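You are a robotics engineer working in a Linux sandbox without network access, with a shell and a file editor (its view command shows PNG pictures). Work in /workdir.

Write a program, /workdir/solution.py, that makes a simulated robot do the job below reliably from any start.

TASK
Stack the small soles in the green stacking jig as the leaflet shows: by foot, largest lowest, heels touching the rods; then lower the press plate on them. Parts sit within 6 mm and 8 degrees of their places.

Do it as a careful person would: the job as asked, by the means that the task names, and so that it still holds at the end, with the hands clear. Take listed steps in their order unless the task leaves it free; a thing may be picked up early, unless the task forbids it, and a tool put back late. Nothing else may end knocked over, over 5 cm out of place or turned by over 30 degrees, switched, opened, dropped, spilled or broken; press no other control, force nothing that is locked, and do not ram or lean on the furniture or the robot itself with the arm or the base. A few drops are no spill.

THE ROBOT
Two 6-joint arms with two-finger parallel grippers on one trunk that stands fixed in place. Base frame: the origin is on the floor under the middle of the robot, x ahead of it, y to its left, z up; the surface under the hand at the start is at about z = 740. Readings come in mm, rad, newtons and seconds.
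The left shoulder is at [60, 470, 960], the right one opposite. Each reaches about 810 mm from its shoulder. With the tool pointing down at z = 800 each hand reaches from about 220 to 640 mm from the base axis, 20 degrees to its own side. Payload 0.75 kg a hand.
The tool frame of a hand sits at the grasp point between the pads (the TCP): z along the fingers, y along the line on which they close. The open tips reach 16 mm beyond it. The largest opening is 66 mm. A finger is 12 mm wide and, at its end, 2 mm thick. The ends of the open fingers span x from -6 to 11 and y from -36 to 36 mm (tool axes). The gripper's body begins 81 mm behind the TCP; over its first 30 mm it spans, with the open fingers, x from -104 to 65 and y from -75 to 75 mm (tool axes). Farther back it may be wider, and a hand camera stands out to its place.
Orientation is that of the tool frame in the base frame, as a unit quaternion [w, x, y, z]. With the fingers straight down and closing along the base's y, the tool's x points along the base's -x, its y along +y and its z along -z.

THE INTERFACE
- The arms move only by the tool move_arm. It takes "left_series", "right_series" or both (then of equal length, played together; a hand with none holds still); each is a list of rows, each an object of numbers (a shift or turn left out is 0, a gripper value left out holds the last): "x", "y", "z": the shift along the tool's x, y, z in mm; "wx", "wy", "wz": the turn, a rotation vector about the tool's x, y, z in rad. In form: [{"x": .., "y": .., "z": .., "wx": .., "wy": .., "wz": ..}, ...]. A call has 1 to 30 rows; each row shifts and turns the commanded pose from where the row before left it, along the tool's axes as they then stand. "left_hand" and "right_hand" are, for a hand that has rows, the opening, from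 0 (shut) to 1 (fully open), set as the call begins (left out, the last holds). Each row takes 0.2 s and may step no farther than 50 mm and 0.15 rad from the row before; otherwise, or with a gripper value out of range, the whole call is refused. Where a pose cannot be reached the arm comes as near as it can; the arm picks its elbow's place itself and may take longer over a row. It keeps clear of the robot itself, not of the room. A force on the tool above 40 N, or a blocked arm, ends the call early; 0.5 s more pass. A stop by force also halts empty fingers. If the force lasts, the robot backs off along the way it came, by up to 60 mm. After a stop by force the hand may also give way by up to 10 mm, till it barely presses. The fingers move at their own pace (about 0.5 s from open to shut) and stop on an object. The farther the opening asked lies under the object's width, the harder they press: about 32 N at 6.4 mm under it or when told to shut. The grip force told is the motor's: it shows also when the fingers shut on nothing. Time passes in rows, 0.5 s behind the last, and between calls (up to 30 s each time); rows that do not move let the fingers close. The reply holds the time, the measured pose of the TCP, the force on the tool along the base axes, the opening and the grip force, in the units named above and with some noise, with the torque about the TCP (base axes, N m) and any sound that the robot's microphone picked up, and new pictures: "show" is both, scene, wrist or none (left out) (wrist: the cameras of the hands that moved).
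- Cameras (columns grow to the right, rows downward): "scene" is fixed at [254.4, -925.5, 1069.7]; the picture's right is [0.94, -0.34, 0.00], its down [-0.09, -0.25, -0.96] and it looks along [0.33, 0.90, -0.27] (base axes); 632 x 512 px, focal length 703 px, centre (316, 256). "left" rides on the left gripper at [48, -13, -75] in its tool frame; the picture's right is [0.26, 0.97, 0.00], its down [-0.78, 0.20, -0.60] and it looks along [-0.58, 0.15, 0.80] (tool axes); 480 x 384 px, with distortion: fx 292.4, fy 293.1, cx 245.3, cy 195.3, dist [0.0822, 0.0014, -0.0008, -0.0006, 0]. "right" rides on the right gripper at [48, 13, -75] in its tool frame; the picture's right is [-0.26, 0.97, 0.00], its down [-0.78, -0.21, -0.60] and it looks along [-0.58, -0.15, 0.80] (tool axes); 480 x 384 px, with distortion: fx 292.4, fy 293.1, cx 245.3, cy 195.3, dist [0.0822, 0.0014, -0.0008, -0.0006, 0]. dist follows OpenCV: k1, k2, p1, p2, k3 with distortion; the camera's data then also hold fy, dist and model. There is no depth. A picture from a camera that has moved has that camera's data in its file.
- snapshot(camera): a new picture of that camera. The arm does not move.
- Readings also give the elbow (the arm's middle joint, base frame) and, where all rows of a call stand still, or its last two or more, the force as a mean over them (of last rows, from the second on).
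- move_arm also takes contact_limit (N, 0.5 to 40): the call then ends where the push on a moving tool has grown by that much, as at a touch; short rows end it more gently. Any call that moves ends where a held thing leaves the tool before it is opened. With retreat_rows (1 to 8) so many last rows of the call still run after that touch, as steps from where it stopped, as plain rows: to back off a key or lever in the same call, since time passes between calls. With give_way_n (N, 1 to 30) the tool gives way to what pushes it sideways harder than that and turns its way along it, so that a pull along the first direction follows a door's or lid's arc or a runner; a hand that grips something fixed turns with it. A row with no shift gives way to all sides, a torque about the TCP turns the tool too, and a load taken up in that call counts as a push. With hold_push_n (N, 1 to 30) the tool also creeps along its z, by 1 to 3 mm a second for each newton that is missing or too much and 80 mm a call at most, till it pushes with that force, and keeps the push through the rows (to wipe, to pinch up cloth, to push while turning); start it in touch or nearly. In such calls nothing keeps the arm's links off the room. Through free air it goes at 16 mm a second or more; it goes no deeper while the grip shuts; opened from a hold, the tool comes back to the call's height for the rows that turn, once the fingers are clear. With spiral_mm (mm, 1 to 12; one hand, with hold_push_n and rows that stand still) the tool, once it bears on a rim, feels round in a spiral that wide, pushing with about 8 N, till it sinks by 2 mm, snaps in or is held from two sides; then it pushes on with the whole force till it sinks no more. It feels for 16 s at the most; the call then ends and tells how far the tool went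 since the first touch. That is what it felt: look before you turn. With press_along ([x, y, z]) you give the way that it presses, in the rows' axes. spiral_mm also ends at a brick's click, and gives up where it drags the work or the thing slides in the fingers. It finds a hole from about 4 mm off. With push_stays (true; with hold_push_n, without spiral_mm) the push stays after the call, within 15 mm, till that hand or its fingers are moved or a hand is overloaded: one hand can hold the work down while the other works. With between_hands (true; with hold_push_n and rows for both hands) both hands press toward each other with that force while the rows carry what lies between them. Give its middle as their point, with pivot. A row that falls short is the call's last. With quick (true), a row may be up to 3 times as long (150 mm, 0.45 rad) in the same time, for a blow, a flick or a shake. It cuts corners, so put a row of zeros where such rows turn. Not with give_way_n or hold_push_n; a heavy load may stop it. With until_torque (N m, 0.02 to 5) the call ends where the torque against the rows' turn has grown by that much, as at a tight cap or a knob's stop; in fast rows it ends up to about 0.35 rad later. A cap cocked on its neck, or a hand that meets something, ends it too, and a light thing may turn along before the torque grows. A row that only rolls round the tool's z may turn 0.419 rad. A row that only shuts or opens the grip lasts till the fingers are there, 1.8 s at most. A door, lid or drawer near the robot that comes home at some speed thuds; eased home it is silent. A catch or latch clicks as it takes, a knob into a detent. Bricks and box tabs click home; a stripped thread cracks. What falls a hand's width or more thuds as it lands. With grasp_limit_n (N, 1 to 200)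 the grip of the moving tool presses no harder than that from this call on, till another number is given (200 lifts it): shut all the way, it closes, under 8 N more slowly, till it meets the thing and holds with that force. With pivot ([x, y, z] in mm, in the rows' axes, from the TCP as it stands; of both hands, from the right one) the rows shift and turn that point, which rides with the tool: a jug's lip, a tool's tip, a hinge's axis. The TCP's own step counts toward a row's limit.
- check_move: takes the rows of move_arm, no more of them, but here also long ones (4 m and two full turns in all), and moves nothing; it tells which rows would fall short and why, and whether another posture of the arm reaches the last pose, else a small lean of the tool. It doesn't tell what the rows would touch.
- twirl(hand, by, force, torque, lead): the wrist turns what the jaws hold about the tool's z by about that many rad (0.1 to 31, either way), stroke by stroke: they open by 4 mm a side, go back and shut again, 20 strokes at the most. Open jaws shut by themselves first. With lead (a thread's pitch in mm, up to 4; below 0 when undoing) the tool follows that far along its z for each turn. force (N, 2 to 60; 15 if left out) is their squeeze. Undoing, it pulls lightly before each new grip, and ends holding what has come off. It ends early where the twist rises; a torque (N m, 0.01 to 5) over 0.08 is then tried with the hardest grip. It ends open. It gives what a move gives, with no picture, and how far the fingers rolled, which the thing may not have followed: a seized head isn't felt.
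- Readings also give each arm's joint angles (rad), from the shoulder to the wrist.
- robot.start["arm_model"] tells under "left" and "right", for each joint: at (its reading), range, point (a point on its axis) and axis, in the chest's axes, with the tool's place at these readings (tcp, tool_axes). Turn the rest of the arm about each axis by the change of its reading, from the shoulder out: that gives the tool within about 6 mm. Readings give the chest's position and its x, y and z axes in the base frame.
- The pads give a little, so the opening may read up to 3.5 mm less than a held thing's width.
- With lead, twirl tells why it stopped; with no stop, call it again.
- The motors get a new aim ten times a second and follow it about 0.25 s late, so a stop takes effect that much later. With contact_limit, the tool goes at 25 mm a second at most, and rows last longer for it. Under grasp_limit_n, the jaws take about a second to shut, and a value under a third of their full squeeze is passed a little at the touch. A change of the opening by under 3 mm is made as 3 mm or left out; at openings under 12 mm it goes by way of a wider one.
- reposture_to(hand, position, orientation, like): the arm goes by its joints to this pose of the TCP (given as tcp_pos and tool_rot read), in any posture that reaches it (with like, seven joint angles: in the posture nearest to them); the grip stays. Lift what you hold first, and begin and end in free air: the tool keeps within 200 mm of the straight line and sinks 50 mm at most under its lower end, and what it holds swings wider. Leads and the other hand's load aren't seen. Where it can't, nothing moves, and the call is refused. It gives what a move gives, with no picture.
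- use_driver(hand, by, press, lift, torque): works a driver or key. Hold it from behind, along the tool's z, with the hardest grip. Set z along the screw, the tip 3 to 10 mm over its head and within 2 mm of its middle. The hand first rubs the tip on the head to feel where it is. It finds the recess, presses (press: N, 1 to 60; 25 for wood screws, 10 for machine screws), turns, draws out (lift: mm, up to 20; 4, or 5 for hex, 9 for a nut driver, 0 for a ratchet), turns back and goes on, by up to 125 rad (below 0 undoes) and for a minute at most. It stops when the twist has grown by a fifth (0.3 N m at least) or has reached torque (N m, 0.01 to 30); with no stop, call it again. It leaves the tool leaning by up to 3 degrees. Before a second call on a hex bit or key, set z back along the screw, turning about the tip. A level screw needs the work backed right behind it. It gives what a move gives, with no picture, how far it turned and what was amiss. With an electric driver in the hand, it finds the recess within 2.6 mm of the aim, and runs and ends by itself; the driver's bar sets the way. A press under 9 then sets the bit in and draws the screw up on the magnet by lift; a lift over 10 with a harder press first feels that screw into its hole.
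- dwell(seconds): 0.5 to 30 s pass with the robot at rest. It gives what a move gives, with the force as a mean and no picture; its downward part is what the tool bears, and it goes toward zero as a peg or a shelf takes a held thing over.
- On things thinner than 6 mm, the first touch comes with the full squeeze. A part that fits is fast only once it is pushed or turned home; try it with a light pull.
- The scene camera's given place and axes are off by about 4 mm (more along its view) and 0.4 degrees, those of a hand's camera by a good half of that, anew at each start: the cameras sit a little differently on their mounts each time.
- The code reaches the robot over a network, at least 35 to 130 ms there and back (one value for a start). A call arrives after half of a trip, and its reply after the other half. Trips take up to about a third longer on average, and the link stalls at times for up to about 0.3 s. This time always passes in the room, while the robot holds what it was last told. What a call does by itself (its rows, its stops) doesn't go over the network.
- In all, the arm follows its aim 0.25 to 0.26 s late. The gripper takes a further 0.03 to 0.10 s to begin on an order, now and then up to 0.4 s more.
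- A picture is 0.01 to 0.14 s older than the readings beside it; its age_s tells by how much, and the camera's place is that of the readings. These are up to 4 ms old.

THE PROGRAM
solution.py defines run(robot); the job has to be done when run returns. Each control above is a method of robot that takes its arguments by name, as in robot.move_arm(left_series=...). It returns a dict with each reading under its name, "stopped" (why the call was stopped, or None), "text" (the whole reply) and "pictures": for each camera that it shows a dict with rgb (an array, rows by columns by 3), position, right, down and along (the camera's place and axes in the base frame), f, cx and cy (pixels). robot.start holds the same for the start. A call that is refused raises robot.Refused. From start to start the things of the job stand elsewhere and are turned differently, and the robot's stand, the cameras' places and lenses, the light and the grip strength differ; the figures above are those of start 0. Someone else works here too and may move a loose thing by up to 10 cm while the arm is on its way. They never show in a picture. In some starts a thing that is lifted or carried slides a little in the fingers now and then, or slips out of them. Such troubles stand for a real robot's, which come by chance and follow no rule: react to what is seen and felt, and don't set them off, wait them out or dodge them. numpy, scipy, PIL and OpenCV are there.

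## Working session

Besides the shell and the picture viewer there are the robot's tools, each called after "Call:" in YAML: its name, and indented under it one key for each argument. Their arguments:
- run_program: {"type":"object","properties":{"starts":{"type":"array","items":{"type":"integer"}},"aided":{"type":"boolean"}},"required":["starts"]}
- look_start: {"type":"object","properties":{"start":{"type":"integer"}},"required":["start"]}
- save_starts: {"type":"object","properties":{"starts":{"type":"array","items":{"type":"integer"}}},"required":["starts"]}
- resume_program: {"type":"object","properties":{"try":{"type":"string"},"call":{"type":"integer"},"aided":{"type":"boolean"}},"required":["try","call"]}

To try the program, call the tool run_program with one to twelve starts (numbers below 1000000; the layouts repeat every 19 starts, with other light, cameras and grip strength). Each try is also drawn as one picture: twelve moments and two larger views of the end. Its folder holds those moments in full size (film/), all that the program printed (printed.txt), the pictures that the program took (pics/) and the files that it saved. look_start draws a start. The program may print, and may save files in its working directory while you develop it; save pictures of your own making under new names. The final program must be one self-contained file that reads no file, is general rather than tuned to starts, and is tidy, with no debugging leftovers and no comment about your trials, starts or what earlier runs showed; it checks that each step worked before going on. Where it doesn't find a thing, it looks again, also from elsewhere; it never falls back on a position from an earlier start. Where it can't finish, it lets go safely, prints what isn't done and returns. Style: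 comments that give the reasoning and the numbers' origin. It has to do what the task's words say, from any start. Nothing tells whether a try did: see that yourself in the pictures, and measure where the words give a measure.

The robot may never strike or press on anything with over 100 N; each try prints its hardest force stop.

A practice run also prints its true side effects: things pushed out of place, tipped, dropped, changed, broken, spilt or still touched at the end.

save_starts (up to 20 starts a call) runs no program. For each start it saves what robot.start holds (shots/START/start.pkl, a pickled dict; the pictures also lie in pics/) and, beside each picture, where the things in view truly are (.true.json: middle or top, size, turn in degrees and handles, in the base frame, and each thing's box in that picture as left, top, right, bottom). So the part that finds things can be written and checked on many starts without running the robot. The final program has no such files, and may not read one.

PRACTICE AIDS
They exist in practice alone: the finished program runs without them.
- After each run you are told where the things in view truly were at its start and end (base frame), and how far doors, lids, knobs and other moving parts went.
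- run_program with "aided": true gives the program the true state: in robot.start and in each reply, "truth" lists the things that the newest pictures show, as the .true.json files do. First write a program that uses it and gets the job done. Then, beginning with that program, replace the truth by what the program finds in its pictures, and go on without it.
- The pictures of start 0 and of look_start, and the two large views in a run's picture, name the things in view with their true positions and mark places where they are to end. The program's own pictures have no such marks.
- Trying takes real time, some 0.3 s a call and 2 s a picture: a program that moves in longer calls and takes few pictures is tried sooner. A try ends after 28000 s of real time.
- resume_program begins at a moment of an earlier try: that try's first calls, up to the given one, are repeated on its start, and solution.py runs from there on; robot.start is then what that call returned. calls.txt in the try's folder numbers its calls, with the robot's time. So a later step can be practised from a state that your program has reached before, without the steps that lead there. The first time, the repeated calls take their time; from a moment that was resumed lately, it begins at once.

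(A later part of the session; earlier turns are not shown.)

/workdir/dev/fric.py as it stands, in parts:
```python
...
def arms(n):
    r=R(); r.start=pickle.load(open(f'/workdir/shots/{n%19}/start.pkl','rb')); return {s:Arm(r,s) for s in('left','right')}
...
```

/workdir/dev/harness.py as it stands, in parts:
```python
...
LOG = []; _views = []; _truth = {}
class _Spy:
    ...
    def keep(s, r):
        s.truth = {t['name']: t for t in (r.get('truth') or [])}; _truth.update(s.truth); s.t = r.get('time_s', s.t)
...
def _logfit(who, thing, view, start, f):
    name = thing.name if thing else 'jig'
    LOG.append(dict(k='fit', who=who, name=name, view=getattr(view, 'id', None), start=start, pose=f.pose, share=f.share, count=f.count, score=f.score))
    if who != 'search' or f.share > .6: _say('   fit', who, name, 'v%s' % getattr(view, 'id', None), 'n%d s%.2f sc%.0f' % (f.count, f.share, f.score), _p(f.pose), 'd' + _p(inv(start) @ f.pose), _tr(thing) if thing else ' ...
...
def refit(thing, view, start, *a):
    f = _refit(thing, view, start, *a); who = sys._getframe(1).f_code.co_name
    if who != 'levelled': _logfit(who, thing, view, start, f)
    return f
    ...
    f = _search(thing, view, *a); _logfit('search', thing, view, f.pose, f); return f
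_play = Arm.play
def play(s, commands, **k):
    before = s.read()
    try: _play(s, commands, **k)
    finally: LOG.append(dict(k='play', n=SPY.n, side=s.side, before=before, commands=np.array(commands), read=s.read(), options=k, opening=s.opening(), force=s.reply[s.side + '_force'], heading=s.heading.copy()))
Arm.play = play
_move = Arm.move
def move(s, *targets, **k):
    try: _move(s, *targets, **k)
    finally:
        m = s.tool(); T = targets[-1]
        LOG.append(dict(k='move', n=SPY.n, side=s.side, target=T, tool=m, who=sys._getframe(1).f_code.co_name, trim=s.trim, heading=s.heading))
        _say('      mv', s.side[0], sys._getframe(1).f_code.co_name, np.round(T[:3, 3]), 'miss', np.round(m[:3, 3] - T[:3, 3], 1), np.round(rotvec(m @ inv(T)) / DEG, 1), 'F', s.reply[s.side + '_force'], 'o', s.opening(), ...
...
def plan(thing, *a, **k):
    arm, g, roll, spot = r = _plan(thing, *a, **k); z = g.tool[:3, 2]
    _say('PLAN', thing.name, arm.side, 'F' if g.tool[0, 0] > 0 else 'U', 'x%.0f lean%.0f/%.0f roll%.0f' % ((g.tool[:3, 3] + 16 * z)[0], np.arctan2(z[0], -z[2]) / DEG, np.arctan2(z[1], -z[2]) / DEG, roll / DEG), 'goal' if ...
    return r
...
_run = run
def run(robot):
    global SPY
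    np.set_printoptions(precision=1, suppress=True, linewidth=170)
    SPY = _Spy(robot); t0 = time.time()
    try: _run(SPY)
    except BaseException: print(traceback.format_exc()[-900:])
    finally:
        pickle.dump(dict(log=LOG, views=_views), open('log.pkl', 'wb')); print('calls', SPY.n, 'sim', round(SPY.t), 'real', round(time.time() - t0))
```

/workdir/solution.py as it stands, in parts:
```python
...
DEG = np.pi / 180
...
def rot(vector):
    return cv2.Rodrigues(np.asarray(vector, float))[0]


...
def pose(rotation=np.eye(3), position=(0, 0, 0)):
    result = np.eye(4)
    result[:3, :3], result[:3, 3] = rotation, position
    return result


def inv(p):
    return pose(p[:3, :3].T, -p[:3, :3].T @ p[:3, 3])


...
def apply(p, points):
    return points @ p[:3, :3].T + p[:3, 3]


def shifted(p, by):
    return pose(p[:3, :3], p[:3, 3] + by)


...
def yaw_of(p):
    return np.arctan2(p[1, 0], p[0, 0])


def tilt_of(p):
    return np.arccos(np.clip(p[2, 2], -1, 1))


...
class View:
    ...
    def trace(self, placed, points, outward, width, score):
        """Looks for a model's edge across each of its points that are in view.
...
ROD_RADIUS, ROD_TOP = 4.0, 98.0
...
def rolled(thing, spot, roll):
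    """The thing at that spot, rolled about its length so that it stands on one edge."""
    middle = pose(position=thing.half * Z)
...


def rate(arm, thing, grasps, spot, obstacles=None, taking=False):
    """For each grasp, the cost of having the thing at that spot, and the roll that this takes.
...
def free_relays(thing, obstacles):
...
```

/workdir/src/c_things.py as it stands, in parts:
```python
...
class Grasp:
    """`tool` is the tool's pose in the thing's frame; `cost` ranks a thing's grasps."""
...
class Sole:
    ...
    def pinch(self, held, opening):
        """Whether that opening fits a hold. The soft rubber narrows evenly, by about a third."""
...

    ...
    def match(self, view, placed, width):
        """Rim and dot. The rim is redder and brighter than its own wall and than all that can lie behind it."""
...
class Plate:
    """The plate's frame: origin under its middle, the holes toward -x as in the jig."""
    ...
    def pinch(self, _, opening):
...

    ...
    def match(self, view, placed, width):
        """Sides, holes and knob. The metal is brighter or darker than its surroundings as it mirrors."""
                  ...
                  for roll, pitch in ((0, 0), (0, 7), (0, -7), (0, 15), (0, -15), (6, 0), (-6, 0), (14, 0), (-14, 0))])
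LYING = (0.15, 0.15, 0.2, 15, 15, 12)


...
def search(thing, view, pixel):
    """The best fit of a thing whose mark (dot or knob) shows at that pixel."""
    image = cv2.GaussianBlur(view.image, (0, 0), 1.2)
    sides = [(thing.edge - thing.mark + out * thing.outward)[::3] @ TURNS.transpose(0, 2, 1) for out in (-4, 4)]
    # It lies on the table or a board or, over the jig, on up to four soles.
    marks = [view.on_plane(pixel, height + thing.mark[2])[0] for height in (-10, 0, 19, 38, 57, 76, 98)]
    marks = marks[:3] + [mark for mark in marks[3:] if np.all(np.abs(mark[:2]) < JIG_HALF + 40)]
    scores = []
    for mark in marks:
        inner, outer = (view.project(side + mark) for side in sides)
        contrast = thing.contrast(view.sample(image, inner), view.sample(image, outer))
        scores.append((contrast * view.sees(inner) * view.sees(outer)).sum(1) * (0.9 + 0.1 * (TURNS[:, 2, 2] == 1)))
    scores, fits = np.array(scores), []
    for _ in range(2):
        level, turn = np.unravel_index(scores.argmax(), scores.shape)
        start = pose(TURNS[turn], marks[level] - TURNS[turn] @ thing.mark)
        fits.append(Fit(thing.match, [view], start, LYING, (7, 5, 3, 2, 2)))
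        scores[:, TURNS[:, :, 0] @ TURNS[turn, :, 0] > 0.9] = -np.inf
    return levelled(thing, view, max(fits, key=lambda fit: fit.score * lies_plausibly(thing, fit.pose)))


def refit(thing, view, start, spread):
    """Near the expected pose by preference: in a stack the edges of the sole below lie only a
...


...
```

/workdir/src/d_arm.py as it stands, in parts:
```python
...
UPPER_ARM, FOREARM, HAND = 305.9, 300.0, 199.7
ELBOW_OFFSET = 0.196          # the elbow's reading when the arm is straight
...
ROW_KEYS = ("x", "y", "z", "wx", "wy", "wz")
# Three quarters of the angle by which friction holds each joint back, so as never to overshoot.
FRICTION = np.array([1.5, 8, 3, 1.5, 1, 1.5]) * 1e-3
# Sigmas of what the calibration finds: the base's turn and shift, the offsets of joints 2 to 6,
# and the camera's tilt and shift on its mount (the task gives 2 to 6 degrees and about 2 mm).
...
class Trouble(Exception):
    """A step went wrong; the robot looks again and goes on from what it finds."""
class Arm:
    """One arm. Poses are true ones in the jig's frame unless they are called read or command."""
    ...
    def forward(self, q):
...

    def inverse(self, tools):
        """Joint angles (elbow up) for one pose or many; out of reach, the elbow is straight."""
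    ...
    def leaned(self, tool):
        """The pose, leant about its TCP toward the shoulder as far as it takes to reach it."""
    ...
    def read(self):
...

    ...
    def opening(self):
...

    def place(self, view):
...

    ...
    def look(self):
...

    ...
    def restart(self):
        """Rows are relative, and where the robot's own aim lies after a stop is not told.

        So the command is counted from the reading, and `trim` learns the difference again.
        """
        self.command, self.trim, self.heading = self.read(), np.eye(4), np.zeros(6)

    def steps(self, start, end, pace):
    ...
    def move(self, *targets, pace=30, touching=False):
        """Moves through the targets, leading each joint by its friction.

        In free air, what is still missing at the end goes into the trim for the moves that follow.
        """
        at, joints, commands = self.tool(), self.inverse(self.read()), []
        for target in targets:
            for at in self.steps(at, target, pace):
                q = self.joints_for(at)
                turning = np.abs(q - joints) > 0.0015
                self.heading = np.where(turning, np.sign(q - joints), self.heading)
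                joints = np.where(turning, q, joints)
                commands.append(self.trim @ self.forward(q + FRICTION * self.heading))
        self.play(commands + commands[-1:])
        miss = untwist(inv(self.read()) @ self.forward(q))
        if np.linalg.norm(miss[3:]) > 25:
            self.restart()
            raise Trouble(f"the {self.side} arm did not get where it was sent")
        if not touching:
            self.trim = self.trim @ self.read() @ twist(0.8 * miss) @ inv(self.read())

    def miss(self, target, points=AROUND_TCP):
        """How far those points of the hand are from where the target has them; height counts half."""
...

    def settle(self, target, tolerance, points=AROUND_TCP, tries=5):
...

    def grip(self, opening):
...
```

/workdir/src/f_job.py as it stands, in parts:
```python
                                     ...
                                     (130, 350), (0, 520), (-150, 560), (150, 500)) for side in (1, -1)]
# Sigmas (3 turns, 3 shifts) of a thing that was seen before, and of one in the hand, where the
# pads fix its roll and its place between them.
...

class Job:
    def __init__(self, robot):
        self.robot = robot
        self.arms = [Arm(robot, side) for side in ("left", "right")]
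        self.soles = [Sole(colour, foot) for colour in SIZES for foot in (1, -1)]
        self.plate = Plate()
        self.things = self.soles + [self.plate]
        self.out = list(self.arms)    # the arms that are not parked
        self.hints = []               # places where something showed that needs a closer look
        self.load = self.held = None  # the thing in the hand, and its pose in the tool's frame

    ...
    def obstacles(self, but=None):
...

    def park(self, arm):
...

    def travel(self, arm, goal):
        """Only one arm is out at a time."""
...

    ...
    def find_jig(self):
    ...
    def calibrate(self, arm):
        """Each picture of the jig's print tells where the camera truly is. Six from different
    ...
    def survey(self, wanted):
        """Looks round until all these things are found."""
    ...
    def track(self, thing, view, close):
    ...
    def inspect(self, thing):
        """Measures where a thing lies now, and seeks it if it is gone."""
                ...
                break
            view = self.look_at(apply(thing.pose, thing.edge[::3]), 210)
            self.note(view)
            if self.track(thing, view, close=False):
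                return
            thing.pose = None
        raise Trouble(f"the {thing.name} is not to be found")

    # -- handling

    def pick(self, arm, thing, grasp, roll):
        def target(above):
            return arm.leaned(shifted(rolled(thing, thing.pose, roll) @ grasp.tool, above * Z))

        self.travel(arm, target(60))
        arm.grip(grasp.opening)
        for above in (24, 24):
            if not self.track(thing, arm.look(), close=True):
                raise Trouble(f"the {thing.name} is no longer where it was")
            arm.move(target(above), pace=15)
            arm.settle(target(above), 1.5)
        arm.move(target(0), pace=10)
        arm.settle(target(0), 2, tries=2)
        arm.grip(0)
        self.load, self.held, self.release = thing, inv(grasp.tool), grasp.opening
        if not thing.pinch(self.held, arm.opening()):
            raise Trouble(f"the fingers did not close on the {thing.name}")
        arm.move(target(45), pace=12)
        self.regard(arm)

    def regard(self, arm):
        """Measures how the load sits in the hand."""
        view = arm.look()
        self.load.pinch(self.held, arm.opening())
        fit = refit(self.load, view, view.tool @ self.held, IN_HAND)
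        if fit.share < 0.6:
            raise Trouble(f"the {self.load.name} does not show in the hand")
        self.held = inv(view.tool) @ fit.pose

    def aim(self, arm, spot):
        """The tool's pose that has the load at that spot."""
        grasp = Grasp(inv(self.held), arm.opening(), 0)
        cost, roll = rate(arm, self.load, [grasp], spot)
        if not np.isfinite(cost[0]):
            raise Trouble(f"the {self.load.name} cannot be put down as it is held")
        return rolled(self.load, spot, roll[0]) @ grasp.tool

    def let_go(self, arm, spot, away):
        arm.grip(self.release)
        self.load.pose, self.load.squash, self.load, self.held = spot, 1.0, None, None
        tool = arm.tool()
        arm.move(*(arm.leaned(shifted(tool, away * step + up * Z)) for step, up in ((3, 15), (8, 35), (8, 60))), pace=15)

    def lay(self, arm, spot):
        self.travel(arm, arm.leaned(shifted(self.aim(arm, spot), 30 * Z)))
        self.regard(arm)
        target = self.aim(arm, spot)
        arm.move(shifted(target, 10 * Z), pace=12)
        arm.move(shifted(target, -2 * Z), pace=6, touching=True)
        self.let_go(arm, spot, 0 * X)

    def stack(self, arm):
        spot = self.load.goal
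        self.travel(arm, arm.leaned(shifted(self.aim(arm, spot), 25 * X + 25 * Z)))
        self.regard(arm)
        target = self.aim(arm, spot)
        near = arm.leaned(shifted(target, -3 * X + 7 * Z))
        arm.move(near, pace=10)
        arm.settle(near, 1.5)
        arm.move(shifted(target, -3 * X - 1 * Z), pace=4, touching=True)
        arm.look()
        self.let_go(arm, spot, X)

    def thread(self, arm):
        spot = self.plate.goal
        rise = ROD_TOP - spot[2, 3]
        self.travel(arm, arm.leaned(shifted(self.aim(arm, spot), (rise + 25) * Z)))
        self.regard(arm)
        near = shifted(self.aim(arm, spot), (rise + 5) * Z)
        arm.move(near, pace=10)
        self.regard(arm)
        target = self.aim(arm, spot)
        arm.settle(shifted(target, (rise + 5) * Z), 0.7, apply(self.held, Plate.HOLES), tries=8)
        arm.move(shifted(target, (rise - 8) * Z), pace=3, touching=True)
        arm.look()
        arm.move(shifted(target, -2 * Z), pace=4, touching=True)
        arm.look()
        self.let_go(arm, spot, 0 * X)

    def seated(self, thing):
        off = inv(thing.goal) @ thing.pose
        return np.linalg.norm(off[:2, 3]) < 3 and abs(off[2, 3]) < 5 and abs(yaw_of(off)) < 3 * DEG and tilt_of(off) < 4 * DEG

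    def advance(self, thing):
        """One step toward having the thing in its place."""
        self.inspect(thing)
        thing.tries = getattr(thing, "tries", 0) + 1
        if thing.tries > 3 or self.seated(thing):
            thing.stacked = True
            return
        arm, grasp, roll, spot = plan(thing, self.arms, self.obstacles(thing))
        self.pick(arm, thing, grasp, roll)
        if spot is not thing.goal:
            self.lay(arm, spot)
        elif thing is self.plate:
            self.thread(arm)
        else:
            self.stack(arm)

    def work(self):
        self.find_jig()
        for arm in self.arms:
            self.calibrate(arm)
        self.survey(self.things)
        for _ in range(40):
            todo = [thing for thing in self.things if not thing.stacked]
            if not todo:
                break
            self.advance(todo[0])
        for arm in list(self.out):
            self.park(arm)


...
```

```bash
cd /workdir && python3 - <<'EOF'
p='src/d_arm.py'; s=open(p).read()
s=s.replace('''# Three quarters of the angle by which friction holds each joint back, so as never to overshoot.
FRICTION = np.array([1.5, 8, 3, 1.5, 1, 1.5]) * 1e-3
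''','''# The angle by which friction holds an unloaded joint back, measured by moving each to and fro.
FRICTION = np.array([2.4, 2.2, 5, 1.6, 4, 2.5]) * 1e-3
''')
s=s.replace('''        self.command, self.trim, self.heading = self.read(), np.eye(4), np.zeros(6)
''','''        self.command, self.heading = self.read(), np.zeros(6)
        self.trim = self.command @ inv(self.led(self.inverse(self.command)))

    def led(self, q):
        """The pose to command so that the joints come to rest at q, moving the way they do.

        Shoulder and elbow sag by 43 and 28 mrad per metre of lever, and their friction grows by
        about half of that. A tenth of the friction is left out, so as not to overshoot.
        """
        forearm = FOREARM * np.sin(q[1] + q[2])
        sag = np.array([0, 43e-6 * (1.1 * UPPER_ARM * np.sin(q[1] + ELBOW_OFFSET) + forearm), 28e-6 * forearm, 0, 0, 0])
        return self.forward(q - sag + 0.9 * self.heading * (FRICTION + (0, 0.55, 0.4, 0, 0, 0) * np.abs(sag)))
''')
s=s.replace("commands.append(self.trim @ self.forward(q + FRICTION * self.heading))","commands.append(self.trim @ self.led(q))")
s=s.replace('"""Moves through the targets, leading each joint by its friction.','"""Moves through the targets.')
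open(p,'w').write(s)

p='src/c_things.py'; s=open(p).read()
s+='''

def find_in_hand(thing, view, held, opening):
    """A thing slides and turns between the pads, in their plane; if it has, the search is widened."""
    def fit_from(start):
        for _ in range(2):
            thing.pinch(start, opening)
            fit = refit(thing, view, view.tool @ start, IN_HAND)
            start = inv(view.tool) @ fit.pose
        return fit

    best = fit_from(held)
    if best.share < 0.85:
        starts = [pose(rot(turn * DEG * Y), (x, 0, z)) @ held
                  for x in range(-30, 31, 6) for z in (-4, 0, 4, 8) for turn in range(-32, 33, 8)]
        scores = []
        for start in starts:
            thing.pinch(start, opening)
            scores.append(thing.match(view, view.tool @ start, 2.5)[3].sum())
        best = max([best] + [fit_from(starts[k]) for k in np.argsort(scores)[-6:]], key=lambda fit: fit.score)
    return best
'''
s=s.replace("LYING = (0.15, 0.15, 0.2, 15, 15, 12)\n",'''# Sigmas (3 turns, 3 shifts) of a thing's pose: newly spotted; seen before; seen before and now only
# in part; and in the hand, where the pads fix its roll and its place between them.
SPOTTED = (0.15, 0.15, 0.2, 15, 15, 12)
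SEEN_BEFORE = (0.03, 0.03, 0.06, 4, 4, 2)
CLOSE_UP = (0.008, 0.008, 0.06, 4, 4, 0.5)
IN_HAND = (0.035, 0.09, 0.05, 6, 1.5, 4)
''').replace("start, LYING,","start, SPOTTED,")
open(p,'w').write(s)

p='src/f_job.py'; s=open(p).read()
a=s.index("# Sigmas (3 turns"); b=s.index("\n\nclass Job")
s=s[:a]+s[b:]
a=s.index("    # -- handling")
s=s[:a]+'''    # -- handling

    def pick(self, arm, thing, grasp, roll):
        def target(above):
            return arm.leaned(shifted(rolled(thing, thing.pose, roll) @ grasp.tool, above * Z))

        self.travel(arm, target(60))
        arm.grip(grasp.opening)
        for _ in range(2):
            if not self.track(thing, arm.look(), close=True):
                raise Trouble(f"the {thing.name} is no longer where it was")
            arm.move(target(24), pace=15)
            arm.settle(target(24), 1.5)
        arm.move(target(0), pace=10)
        arm.settle(target(0), 2, tries=2)
        self.load, self.held, self.release = thing, inv(grasp.tool), grasp.opening
        arm.grip(0)
        if not thing.pinch(self.held, arm.opening()):
            raise Trouble(f"the fingers did not close on the {thing.name}")
        arm.move(target(45), pace=12)

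    def regard(self, arm):
        """Measures how the load sits in the hand."""
        view = arm.look()
        fit = find_in_hand(self.load, view, self.held, arm.opening())
        if fit.share > 0.7:
            self.held = inv(view.tool) @ fit.pose
        return fit.share > 0.7

    def rating(self, arm, spot):
        grasp = Grasp(inv(self.held), self.release - 16, 0)
        cost, roll = rate(arm, self.load, [grasp], spot, self.obstacles(self.load))
        return cost[0], rolled(self.load, spot, roll[0]) @ grasp.tool

    def aim(self, arm, spot, look=True):
        """The tool's pose that has the load at that spot."""
        if look and not self.regard(arm):
            raise Trouble(f"the {self.load.name} does not show well in the hand")
        cost, tool = self.rating(arm, spot)
        if not np.isfinite(cost):
            raise Trouble(f"the {self.load.name} cannot be put there as it is held")
        return tool

    def let_go(self, arm, spot, away):
        arm.grip(self.release)
        self.load.pose, self.load.squash, self.load = spot, 1.0, None
        tool = arm.tool()
        arm.move(*(arm.leaned(shifted(tool, away * step + up * Z)) for step, up in ((3, 15), (8, 35), (8, 60))), pace=15)

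    def lay(self, arm, spot):
        self.travel(arm, arm.leaned(shifted(self.aim(arm, spot, look=False), 30 * Z)))
        self.regard(arm)
        target = self.aim(arm, spot, look=False)
        arm.move(shifted(target, 10 * Z), pace=12)
        arm.move(shifted(target, -2 * Z), pace=6, touching=True)
        self.let_go(arm, spot, 0 * X)

    def stack(self, arm):
        spot = self.load.goal
        self.travel(arm, arm.leaned(shifted(self.aim(arm, spot, look=False), 25 * X + 25 * Z)))
        for attempt in range(4):
            near = arm.leaned(shifted(self.aim(arm, spot), -3 * X + 7 * Z))
            if arm.miss(near) < 2.5:
                break
            arm.move(near, pace=10)
            arm.settle(near, 1.5)
        arm.move(shifted(near, -8 * Z), pace=4, touching=True)
        self.let_go(arm, spot, X)

    def thread(self, arm):
        spot = self.plate.goal
        rise = ROD_TOP - spot[2, 3]
        self.travel(arm, arm.leaned(shifted(self.aim(arm, spot, look=False), (rise + 25) * Z)))
        arm.move(shifted(self.aim(arm, spot), (rise + 6) * Z), pace=10)
        target = self.aim(arm, spot)
        arm.settle(shifted(target, (rise + 6) * Z), 1.0, apply(self.held, Plate.HOLES), tries=8)
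        arm.move(shifted(target, (rise - 8) * Z), pace=3, touching=True)
        self.regard(arm)
        arm.move(shifted(target, -2 * Z), pace=4, touching=True)
        self.regard(arm)
        self.let_go(arm, spot, 0 * X)

    def deliver(self, arm, spot):
        """Takes the load to that spot or, if it does not sit well enough for that, to the table."""
        if not self.regard(arm) or not np.isfinite(self.rating(arm, spot)[0]):
            spots = list(free_relays(self.load, self.obstacles(self.load))) + [(self.load.pose, 10)]
            spot = min(spots, key=lambda found: self.rating(arm, found[0])[0] + found[1])[0]
        if spot is not self.load.goal:
            self.lay(arm, spot)
        elif self.load is self.plate:
            self.thread(arm)
        else:
            self.stack(arm)

    def recover(self):
        """Finds out whether the load is still there, and lifts the hand clear."""
        arm = self.out[0]
        if self.load:
            arm.grip(0)
            if not self.load.pinch(self.held, arm.opening()):
                self.load.pose, self.load.squash, self.load = None, 1.0, None
                arm.grip(self.release)
        if arm.tool()[2, 3] < 140:
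            arm.move(arm.leaned(shifted(arm.tool(), 50 * Z)), pace=15)

    def seated(self, thing):
        off = inv(thing.goal) @ thing.pose
        return np.linalg.norm(off[:2, 3]) < 3 and abs(off[2, 3]) < 5 and abs(yaw_of(off)) < 3 * DEG and tilt_of(off) < 4 * DEG

    def advance(self, thing):
        """One step toward having the thing in its place."""
        if not self.load:
            self.inspect(thing)
            if self.seated(thing):
                thing.stacked = True
                return
            arm, grasp, roll, self.spot = plan(thing, self.arms, self.obstacles(thing))
            self.pick(arm, thing, grasp, roll)
        self.deliver(self.out[0], self.spot)

    def prepare(self):
        self.find_jig()
        for arm in self.arms:
            self.calibrate(arm)
        self.survey(self.things)

    def work(self):
        troubles = 0
        for _ in range(45):
            todo = [thing for thing in self.things if not thing.stacked]
            if not todo or troubles > 5:
                break
            try:
                self.advance(todo[0])
            except Trouble as trouble:
                print(trouble)
                troubles += 1
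                self.recover()
        for arm in list(self.out):
            self.park(arm)


def run(robot):
    job = Job(robot)
    job.prepare()
    job.work()
'''
open(p,'w').write(s)

p='dev/harness.py'; s=open(p).read()
s=s.replace("    if who != 'levelled': _logfit","    if who not in ('levelled', 'fit_from'): _logfit")
s=s.replace("_play = Arm.play\n",'''_fih = find_in_hand
def find_in_hand(thing, view, held, *a):
    f = _fih(thing, view, held, *a); _logfit('regard', thing, view, view.tool @ held, f); return f
_jinit = Job.__init__
def jinit(s, r):
    global JOB
    JOB = s; _jinit(s, r)
Job.__init__ = jinit
STATES = {}
def _state():
    j = JOB; ix = lambda t: None if t is None else j.things.index(t); spot = getattr(j, 'spot', None)
    STATES[SPY.n] = dict(arms=[{k: getattr(a, k) for k in ('base', 'errors', 'command', 'trim', 'heading', 'reply')} for a in j.arms],
        things=[{k: getattr(t, k) for k in ('pose', 'stacked', 'squash') if hasattr(t, k)} for t in j.things], out=[j.arms.index(a) for a in j.out],
        load=ix(j.load), held=j.held, release=getattr(j, 'release', None), spot='goal' if any(spot is t.goal for t in j.things) else spot)
    for a in STATES[SPY.n]['arms']: a['reply'] = {k: v for k, v in a['reply'].items() if k not in ('pictures', 'text', 'truth')}
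def _restore(robot, name, call):
    L = pickle.load(open('/workdir/runs/%s/log.pkl' % name, 'rb')); st = L['states'][max(k for k in L['states'] if k <= call)]
    robot.start = L['start']; robot.n = call; robot.keep(L['start']); j = Job(robot)
    for a, d in zip(j.arms, st['arms']): a.__dict__.update(d)
    for t, d in zip(j.things, st['things']): t.__dict__.update(d)
    j.out = [j.arms[k] for k in st['out']]; j.load = None if st['load'] is None else j.things[st['load']]; j.held = st['held']; j.release = st['release']
    j.spot = (j.load.goal if j.load else None) if isinstance(st['spot'], str) else st['spot']
    return j
_play = Arm.play
''')
s=s.replace("heading=s.heading.copy()))\n","heading=s.heading.copy())); _state()\n")
s=s.replace("    finally:\n        m = s.tool(); T = targets[-1]\n","    finally:\n        m = s.tool(); T = targets[-1]; _state()\n")
s=s.replace("dict(log=LOG, views=_views)","dict(log=LOG, views=_views, states=STATES, start=dict(SPY.start))")
s=s.replace("    try: _run(SPY)\n","    try: (EXPERIMENT if 'EXPERIMENT' in globals() else _run)(SPY)\n")
open(p,'w').write(s)
EOF
cat > build.sh <<'EOF'
#!/bin/sh
# build.sh dev [extra.py] -> with the logging harness (extra.py may define EXPERIMENT(robot)); build.sh -> the plain program
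cd /workdir
cat src/[a-z]_*.py > solution.py
[ "$1" = dev ] && cat dev/harness.py $2 >> solution.py
python3 -m py_compile solution.py && wc -l solution.py
EOF
cat > dev/sum.py <<'EOF'
#!/usr/bin/env python3
# short summary of runs: plans, troubles, slides, final errors against the truth
import sys,re,pickle,numpy as np
G={'green':-1.3,'red':-8.8,'blue':-16.6,'yellow':-24.9}
for run in sys.argv[1:]:
    out=[]; last={}; mv=[]
    for l in open(f'/workdir/runs/{run}/trace.txt'):
        w=l.split()
        if w[2]=='PLAN': out.append('%s%s:%s%s%s'%(w[3][0],w[4][0].upper(),re.search(r' (left|right) [FU] ',l).group(1)[0],re.search(r'lean(\S+)',l).group(1).replace('/0','').replace('/-0',''),'' if 'goal' in l else '>'))
        if w[2]=='TROUBLE': out.append('[%s %s]'%(w[0],' '.join(w[3:])[:70]))
        if w[2]=='fit' and w[3]=='regard':
            d=[float(x) for x in re.findall(r'-?\d+\.\d',l.split(' d(')[1].split(')')[0])]
            if max(map(abs,d[:3]))>5 or max(map(abs,d[3:]))>7: out.append('{%s slide %s}'%(w[0],' '.join('%.0f'%x for x in d)))
    print(run,' '.join(out))
EOF
chmod +x dev/sum.py; ./build.sh dev
```

```text
1346 solution.py
```

Call:
run_program:
  starts: [1,0,10,11]
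  aided: true

```text
start 1: the program ran to its end; ended at 569 s after 347 calls; force stops 5, the hardest at 40 N; side effects: stack r22 is still touched; picture: runs/016_start1/film.png
truly, at the start (base frame, mm): red-dot right sole middle [517.0, 395.0, 758.0], turned -87.0 degrees; yellow-dot left sole middle [530.0, 305.0, 758.0], turned -94.0 degrees; green-dot right sole middle [512.0, 217.0, 758.0], turned -92.0 degrees; blue-dot left sole middle [408.0, 315.0, 758.0], turned -4.0 degrees; green-dot left sole middle [425.0, -194.0, 758.0], turned 82.0 degrees; yellow-dot right sole middle [523.0, -280.0, 758.0], turned -76.0 degrees; red-dot left sole middle [525.0, -371.0, 758.0], turned -84.0 degrees; blue-dot right sole middle [340.0, 264.0, 758.0], turned 179.0 degrees; press plate middle [320.0, -385.0, 767.0], turned 97.0 degrees; stacking jig middle [490.0, 20.0, 796.0], turned -90.0 degrees; sole board middle [460.0, 305.0, 744.0], turned -90.0 degrees; press plate board middle [454.0, -291.0, 748.0], turned -81.0 degrees
truly, at the end (base frame, mm): red-dot right sole middle [477.0, -33.0, 782.0], turned -92.0 degrees; yellow-dot left sole middle [530.0, 305.0, 758.0], turned -94.0 degrees; green-dot right sole middle [483.0, -35.0, 763.0], turned -92.0 degrees; blue-dot left sole middle [471.0, 71.0, 801.0], turned -94.0 degrees; green-dot left sole middle [486.0, 71.0, 763.0], turned -92.0 degrees; yellow-dot right sole middle [523.0, -280.0, 758.0], turned -76.0 degrees; red-dot left sole middle [478.0, 71.0, 782.0], turned -93.0 degrees; blue-dot right sole middle [249.0, 414.0, 995.0], turned 92.0 degrees; press plate middle [320.0, -385.0, 767.0], turned 97.0 degrees; press plate board middle [454.0, -291.0, 748.0],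 turned -81.0 degrees; sole board middle [460.0, 305.0, 744.0], turned -90.0 degrees
the red-dot left sole is no longer where it was
the left arm stopped: stopped in row 2 (left hand): the force on the tool passed its limit at 40 N (the readings are from after the stop); the commanded pose is now the measured one
the left arm stopped: stopped in row 2 (left hand): the force on the tool passed its limit at 40 N (the readings are from after the stop); the commanded pose is now the measured one
the left arm stopped: stopped in row 2 (left hand): the force on the tool passed its limit at 40 N (the readings are from after the stop); the commanded pose is now the measured one
the left arm stopped: stopped in row 2 (left hand): the force on the tool passed its limit at 40 N (the readings are from after the stop); the commanded pose is now the measured one
the left arm stopped: stopped in row 3 (left hand): the force on the tool passed its limit at 40 N (the readings are from after the stop); the commanded pose is now the measured one
calls 347 sim 569 real 321

start 0: the program ran to its end; ended at 1300 s after 950 calls; force stops 0; side effects: none; picture: runs/016_start0/film.png
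truly, at the start (base frame, mm): red-dot right sole middle [570.0, 400.0, 758.0], turned 36.0 degrees; yellow-dot left sole middle [578.0, 261.0, 758.0], turned -91.0 degrees; green-dot right sole middle [564.0, 173.0, 758.0], turned -89.0 degrees; blue-dot left sole middle [456.0, 266.0, 758.0], turned -1.0 degrees; green-dot left sole middle [564.0, -233.0, 758.0], turned -90.0 degrees; yellow-dot right sole middle [579.0, -321.0, 758.0], turned -87.0 degrees; red-dot left sole middle [573.0, -429.0, 758.0], turned 89.0 degrees; blue-dot right sole middle [390.0, 212.0, 758.0], turned -178.0 degrees; press plate middle [409.0, -315.0, 773.0], turned -92.0 degrees; press plate board middle [509.0, -319.0, 748.0], turned -92.0 degrees; stacking jig middle [540.0, -30.0, 796.0], turned -90.0 degrees; sole board middle [508.0, 258.0, 744.0], turned -87.0 degrees; stacking leaflet middle [780.0, -51.0, 873.0], turned -89.0 degrees
truly, at the end (base frame, mm): red-dot right sole middle [570.0, 400.0, 758.0], turned 36.0 degrees; yellow-dot left sole middle [578.0, 261.0, 758.0], turned -91.0 degrees; green-dot right sole middle [564.0, 173.0, 758.0], turned -89.0 degrees; blue-dot left sole middle [456.0, 266.0, 758.0], turned -1.0 degrees; green-dot left sole middle [349.0, -49.0, 749.0], turned 179.0 degrees; yellow-dot right sole middle [579.0, -321.0, 758.0], turned -87.0 degrees; red-dot left sole middle [573.0, -429.0, 758.0], turned 89.0 degrees; blue-dot right sole middle [390.0, 212.0, 758.0], turned -178.0 degrees; press plate middle [409.0, -315.0, 773.0], turned -92.0 degrees; press plate board middle [509.0, -319.0, 748.0], turned -92.0 degrees; sole board middle [508.0, 258.0, 744.0], turned -87.0 degrees
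calls 950 sim 1300 real 637

start 10: the program ran to its end; ended at 1210 s after 934 calls; force stops 0; side effects: none; picture: runs/016_start10/film.png
truly, at the start (base frame, mm): red-dot right sole middle [559.0, 442.0, 758.0], turned -88.0 degrees; yellow-dot left sole middle [570.0, 351.0, 758.0], turned -95.0 degrees; green-dot right sole middle [551.0, 264.0, 758.0], turned -93.0 degrees; blue-dot left sole middle [448.0, 363.0, 758.0], turned -5.0 degrees; green-dot left sole middle [559.0, -137.0, 758.0], turned -86.0 degrees; yellow-dot right sole middle [580.0, -224.0, 758.0], turned -83.0 degrees; red-dot left sole middle [571.0, -315.0, 758.0], turned -91.0 degrees; blue-dot right sole middle [326.0, 293.0, 754.0], turned -179.0 degrees; press plate middle [362.0, -99.0, 766.0], turned 94.0 degrees; press plate board middle [510.0, -227.0, 748.0], turned -88.0 degrees; stacking jig middle [540.0, 70.0, 796.0], turned -90.0 degrees; sole board middle [500.0, 352.0, 744.0], turned -91.0 degrees
truly, at the end (base frame, mm): red-dot right sole middle [559.0, 442.0, 758.0], turned -88.0 degrees; yellow-dot left sole middle [570.0, 351.0, 758.0], turned -95.0 degrees; green-dot right sole middle [347.0, 99.0, 749.0], turned 0.0 degrees; blue-dot left sole middle [448.0, 363.0, 758.0], turned -5.0 degrees; green-dot left sole middle [538.0, 123.0, 763.0], turned -90.0 degrees; yellow-dot right sole middle [580.0, -224.0, 758.0], turned -83.0 degrees; red-dot left sole middle [571.0, -315.0, 758.0], turned -91.0 degrees; blue-dot right sole middle [326.0, 293.0, 754.0], turned -179.0 degrees; press plate middle [362.0, -99.0, 766.0], turned 93.0 degrees; sole board middle [500.0, 352.0, 744.0], turned -91.0 degrees; press plate board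 middle [510.0, -227.0, 748.0], turned -88.0 degrees
calls 934 sim 1210 real 639

start 11: the program ran to its end; ended at 324 s after 164 calls; force stops 0; side effects: stack l24 is still touched; picture: runs/016_start11/film.png
truly, at the start (base frame, mm): red-dot right sole middle [482.0, 448.0, 758.0], turned 2.0 degrees; yellow-dot left sole middle [530.0, 310.0, 758.0], turned -91.0 degrees; green-dot right sole middle [516.0, 222.0, 758.0], turned -89.0 degrees; blue-dot left sole middle [408.0, 315.0, 758.0], turned -1.0 degrees; green-dot left sole middle [509.0, -186.0, 758.0], turned -92.0 degrees; yellow-dot right sole middle [520.0, -275.0, 758.0], turned -89.0 degrees; red-dot left sole middle [504.0, -389.0, 758.0], turned -62.0 degrees; blue-dot right sole middle [342.0, 262.0, 758.0], turned -178.0 degrees; press plate middle [316.0, -109.0, 765.0], turned -98.0 degrees; press plate board middle [450.0, -270.0, 748.0], turned -94.0 degrees; stacking jig middle [490.0, 20.0, 796.0], turned -90.0 degrees; sole board middle [460.0, 307.0, 744.0], turned -87.0 degrees
truly, at the end (base frame, mm): red-dot right sole middle [483.0, 448.0, 758.0], turned 2.0 degrees; yellow-dot left sole middle [530.0, 311.0, 758.0], turned -91.0 degrees; green-dot right sole middle [487.0, -33.0, 763.0], turned -89.0 degrees; blue-dot left sole middle [408.0, 315.0, 758.0], turned -1.0 degrees; green-dot left sole middle [485.0, 74.0, 763.0], turned -89.0 degrees; yellow-dot right sole middle [520.0, -275.0, 758.0], turned -89.0 degrees; red-dot left sole middle [482.0, 69.0, 827.0], turned -91.0 degrees; blue-dot right sole middle [343.0, 262.0, 758.0], turned -178.0 degrees; press plate middle [316.0, -109.0, 765.0], turned -98.0 degrees; stacking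 jig middle [488.0, 21.0, 796.0], turned -89.0 degrees; sole board middle [460.0, 308.0, 744.0], turned -87.0 degrees; stacking leaflet middle [741.0, 65.0, 873.0], turned -89.0 degrees; press plate board middle [450.0, -270.0, 748.0], turned -94.0 degrees
the right arm did not get where it was sent
et where it was sent

During handling of the above exception, another exception occurred:

Traceback (most recent call last):
  File "solution.py", line 1343, in run
    try: (EXPERIMENT if 'EXPERIMENT' in globals() else _run)(SPY)
         ~~~~~~~~~~~~~~~~~~~~~~~~~~~~~~~~~~~~~~~~~~~~~~~~~~~^^^^^
  File "solution.py", line 1240, in run
    job.work()
    ~~~~~~~~^^
  File "solution.py", line 1232, in work
    self.recover()
    ~~~~~~~~~~~~^^
  File "solution.py", line 1198, in recover
    arm.move(arm.leaned(shifted(arm.tool(), 50 * Z)), pace=15)
    ~~~~~~~~^^^^^^^^^^^^^^^^^^^^^^^^^^^^^^^^^^^^^^^^^^^^^^^^^^
  File "solution.py", line 1324, in move
    try: _move(s, *targets, **k)
         ~~~~~^^^^^^^^^^^^^^^^^^
  File "solution.py", line 738, in move
    raise Trouble(f"the {self.side} arm did not get where it was sent")
<run_path>.Trouble: the right arm did not get where it was sent

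calls 164 sim 324 real 169
```

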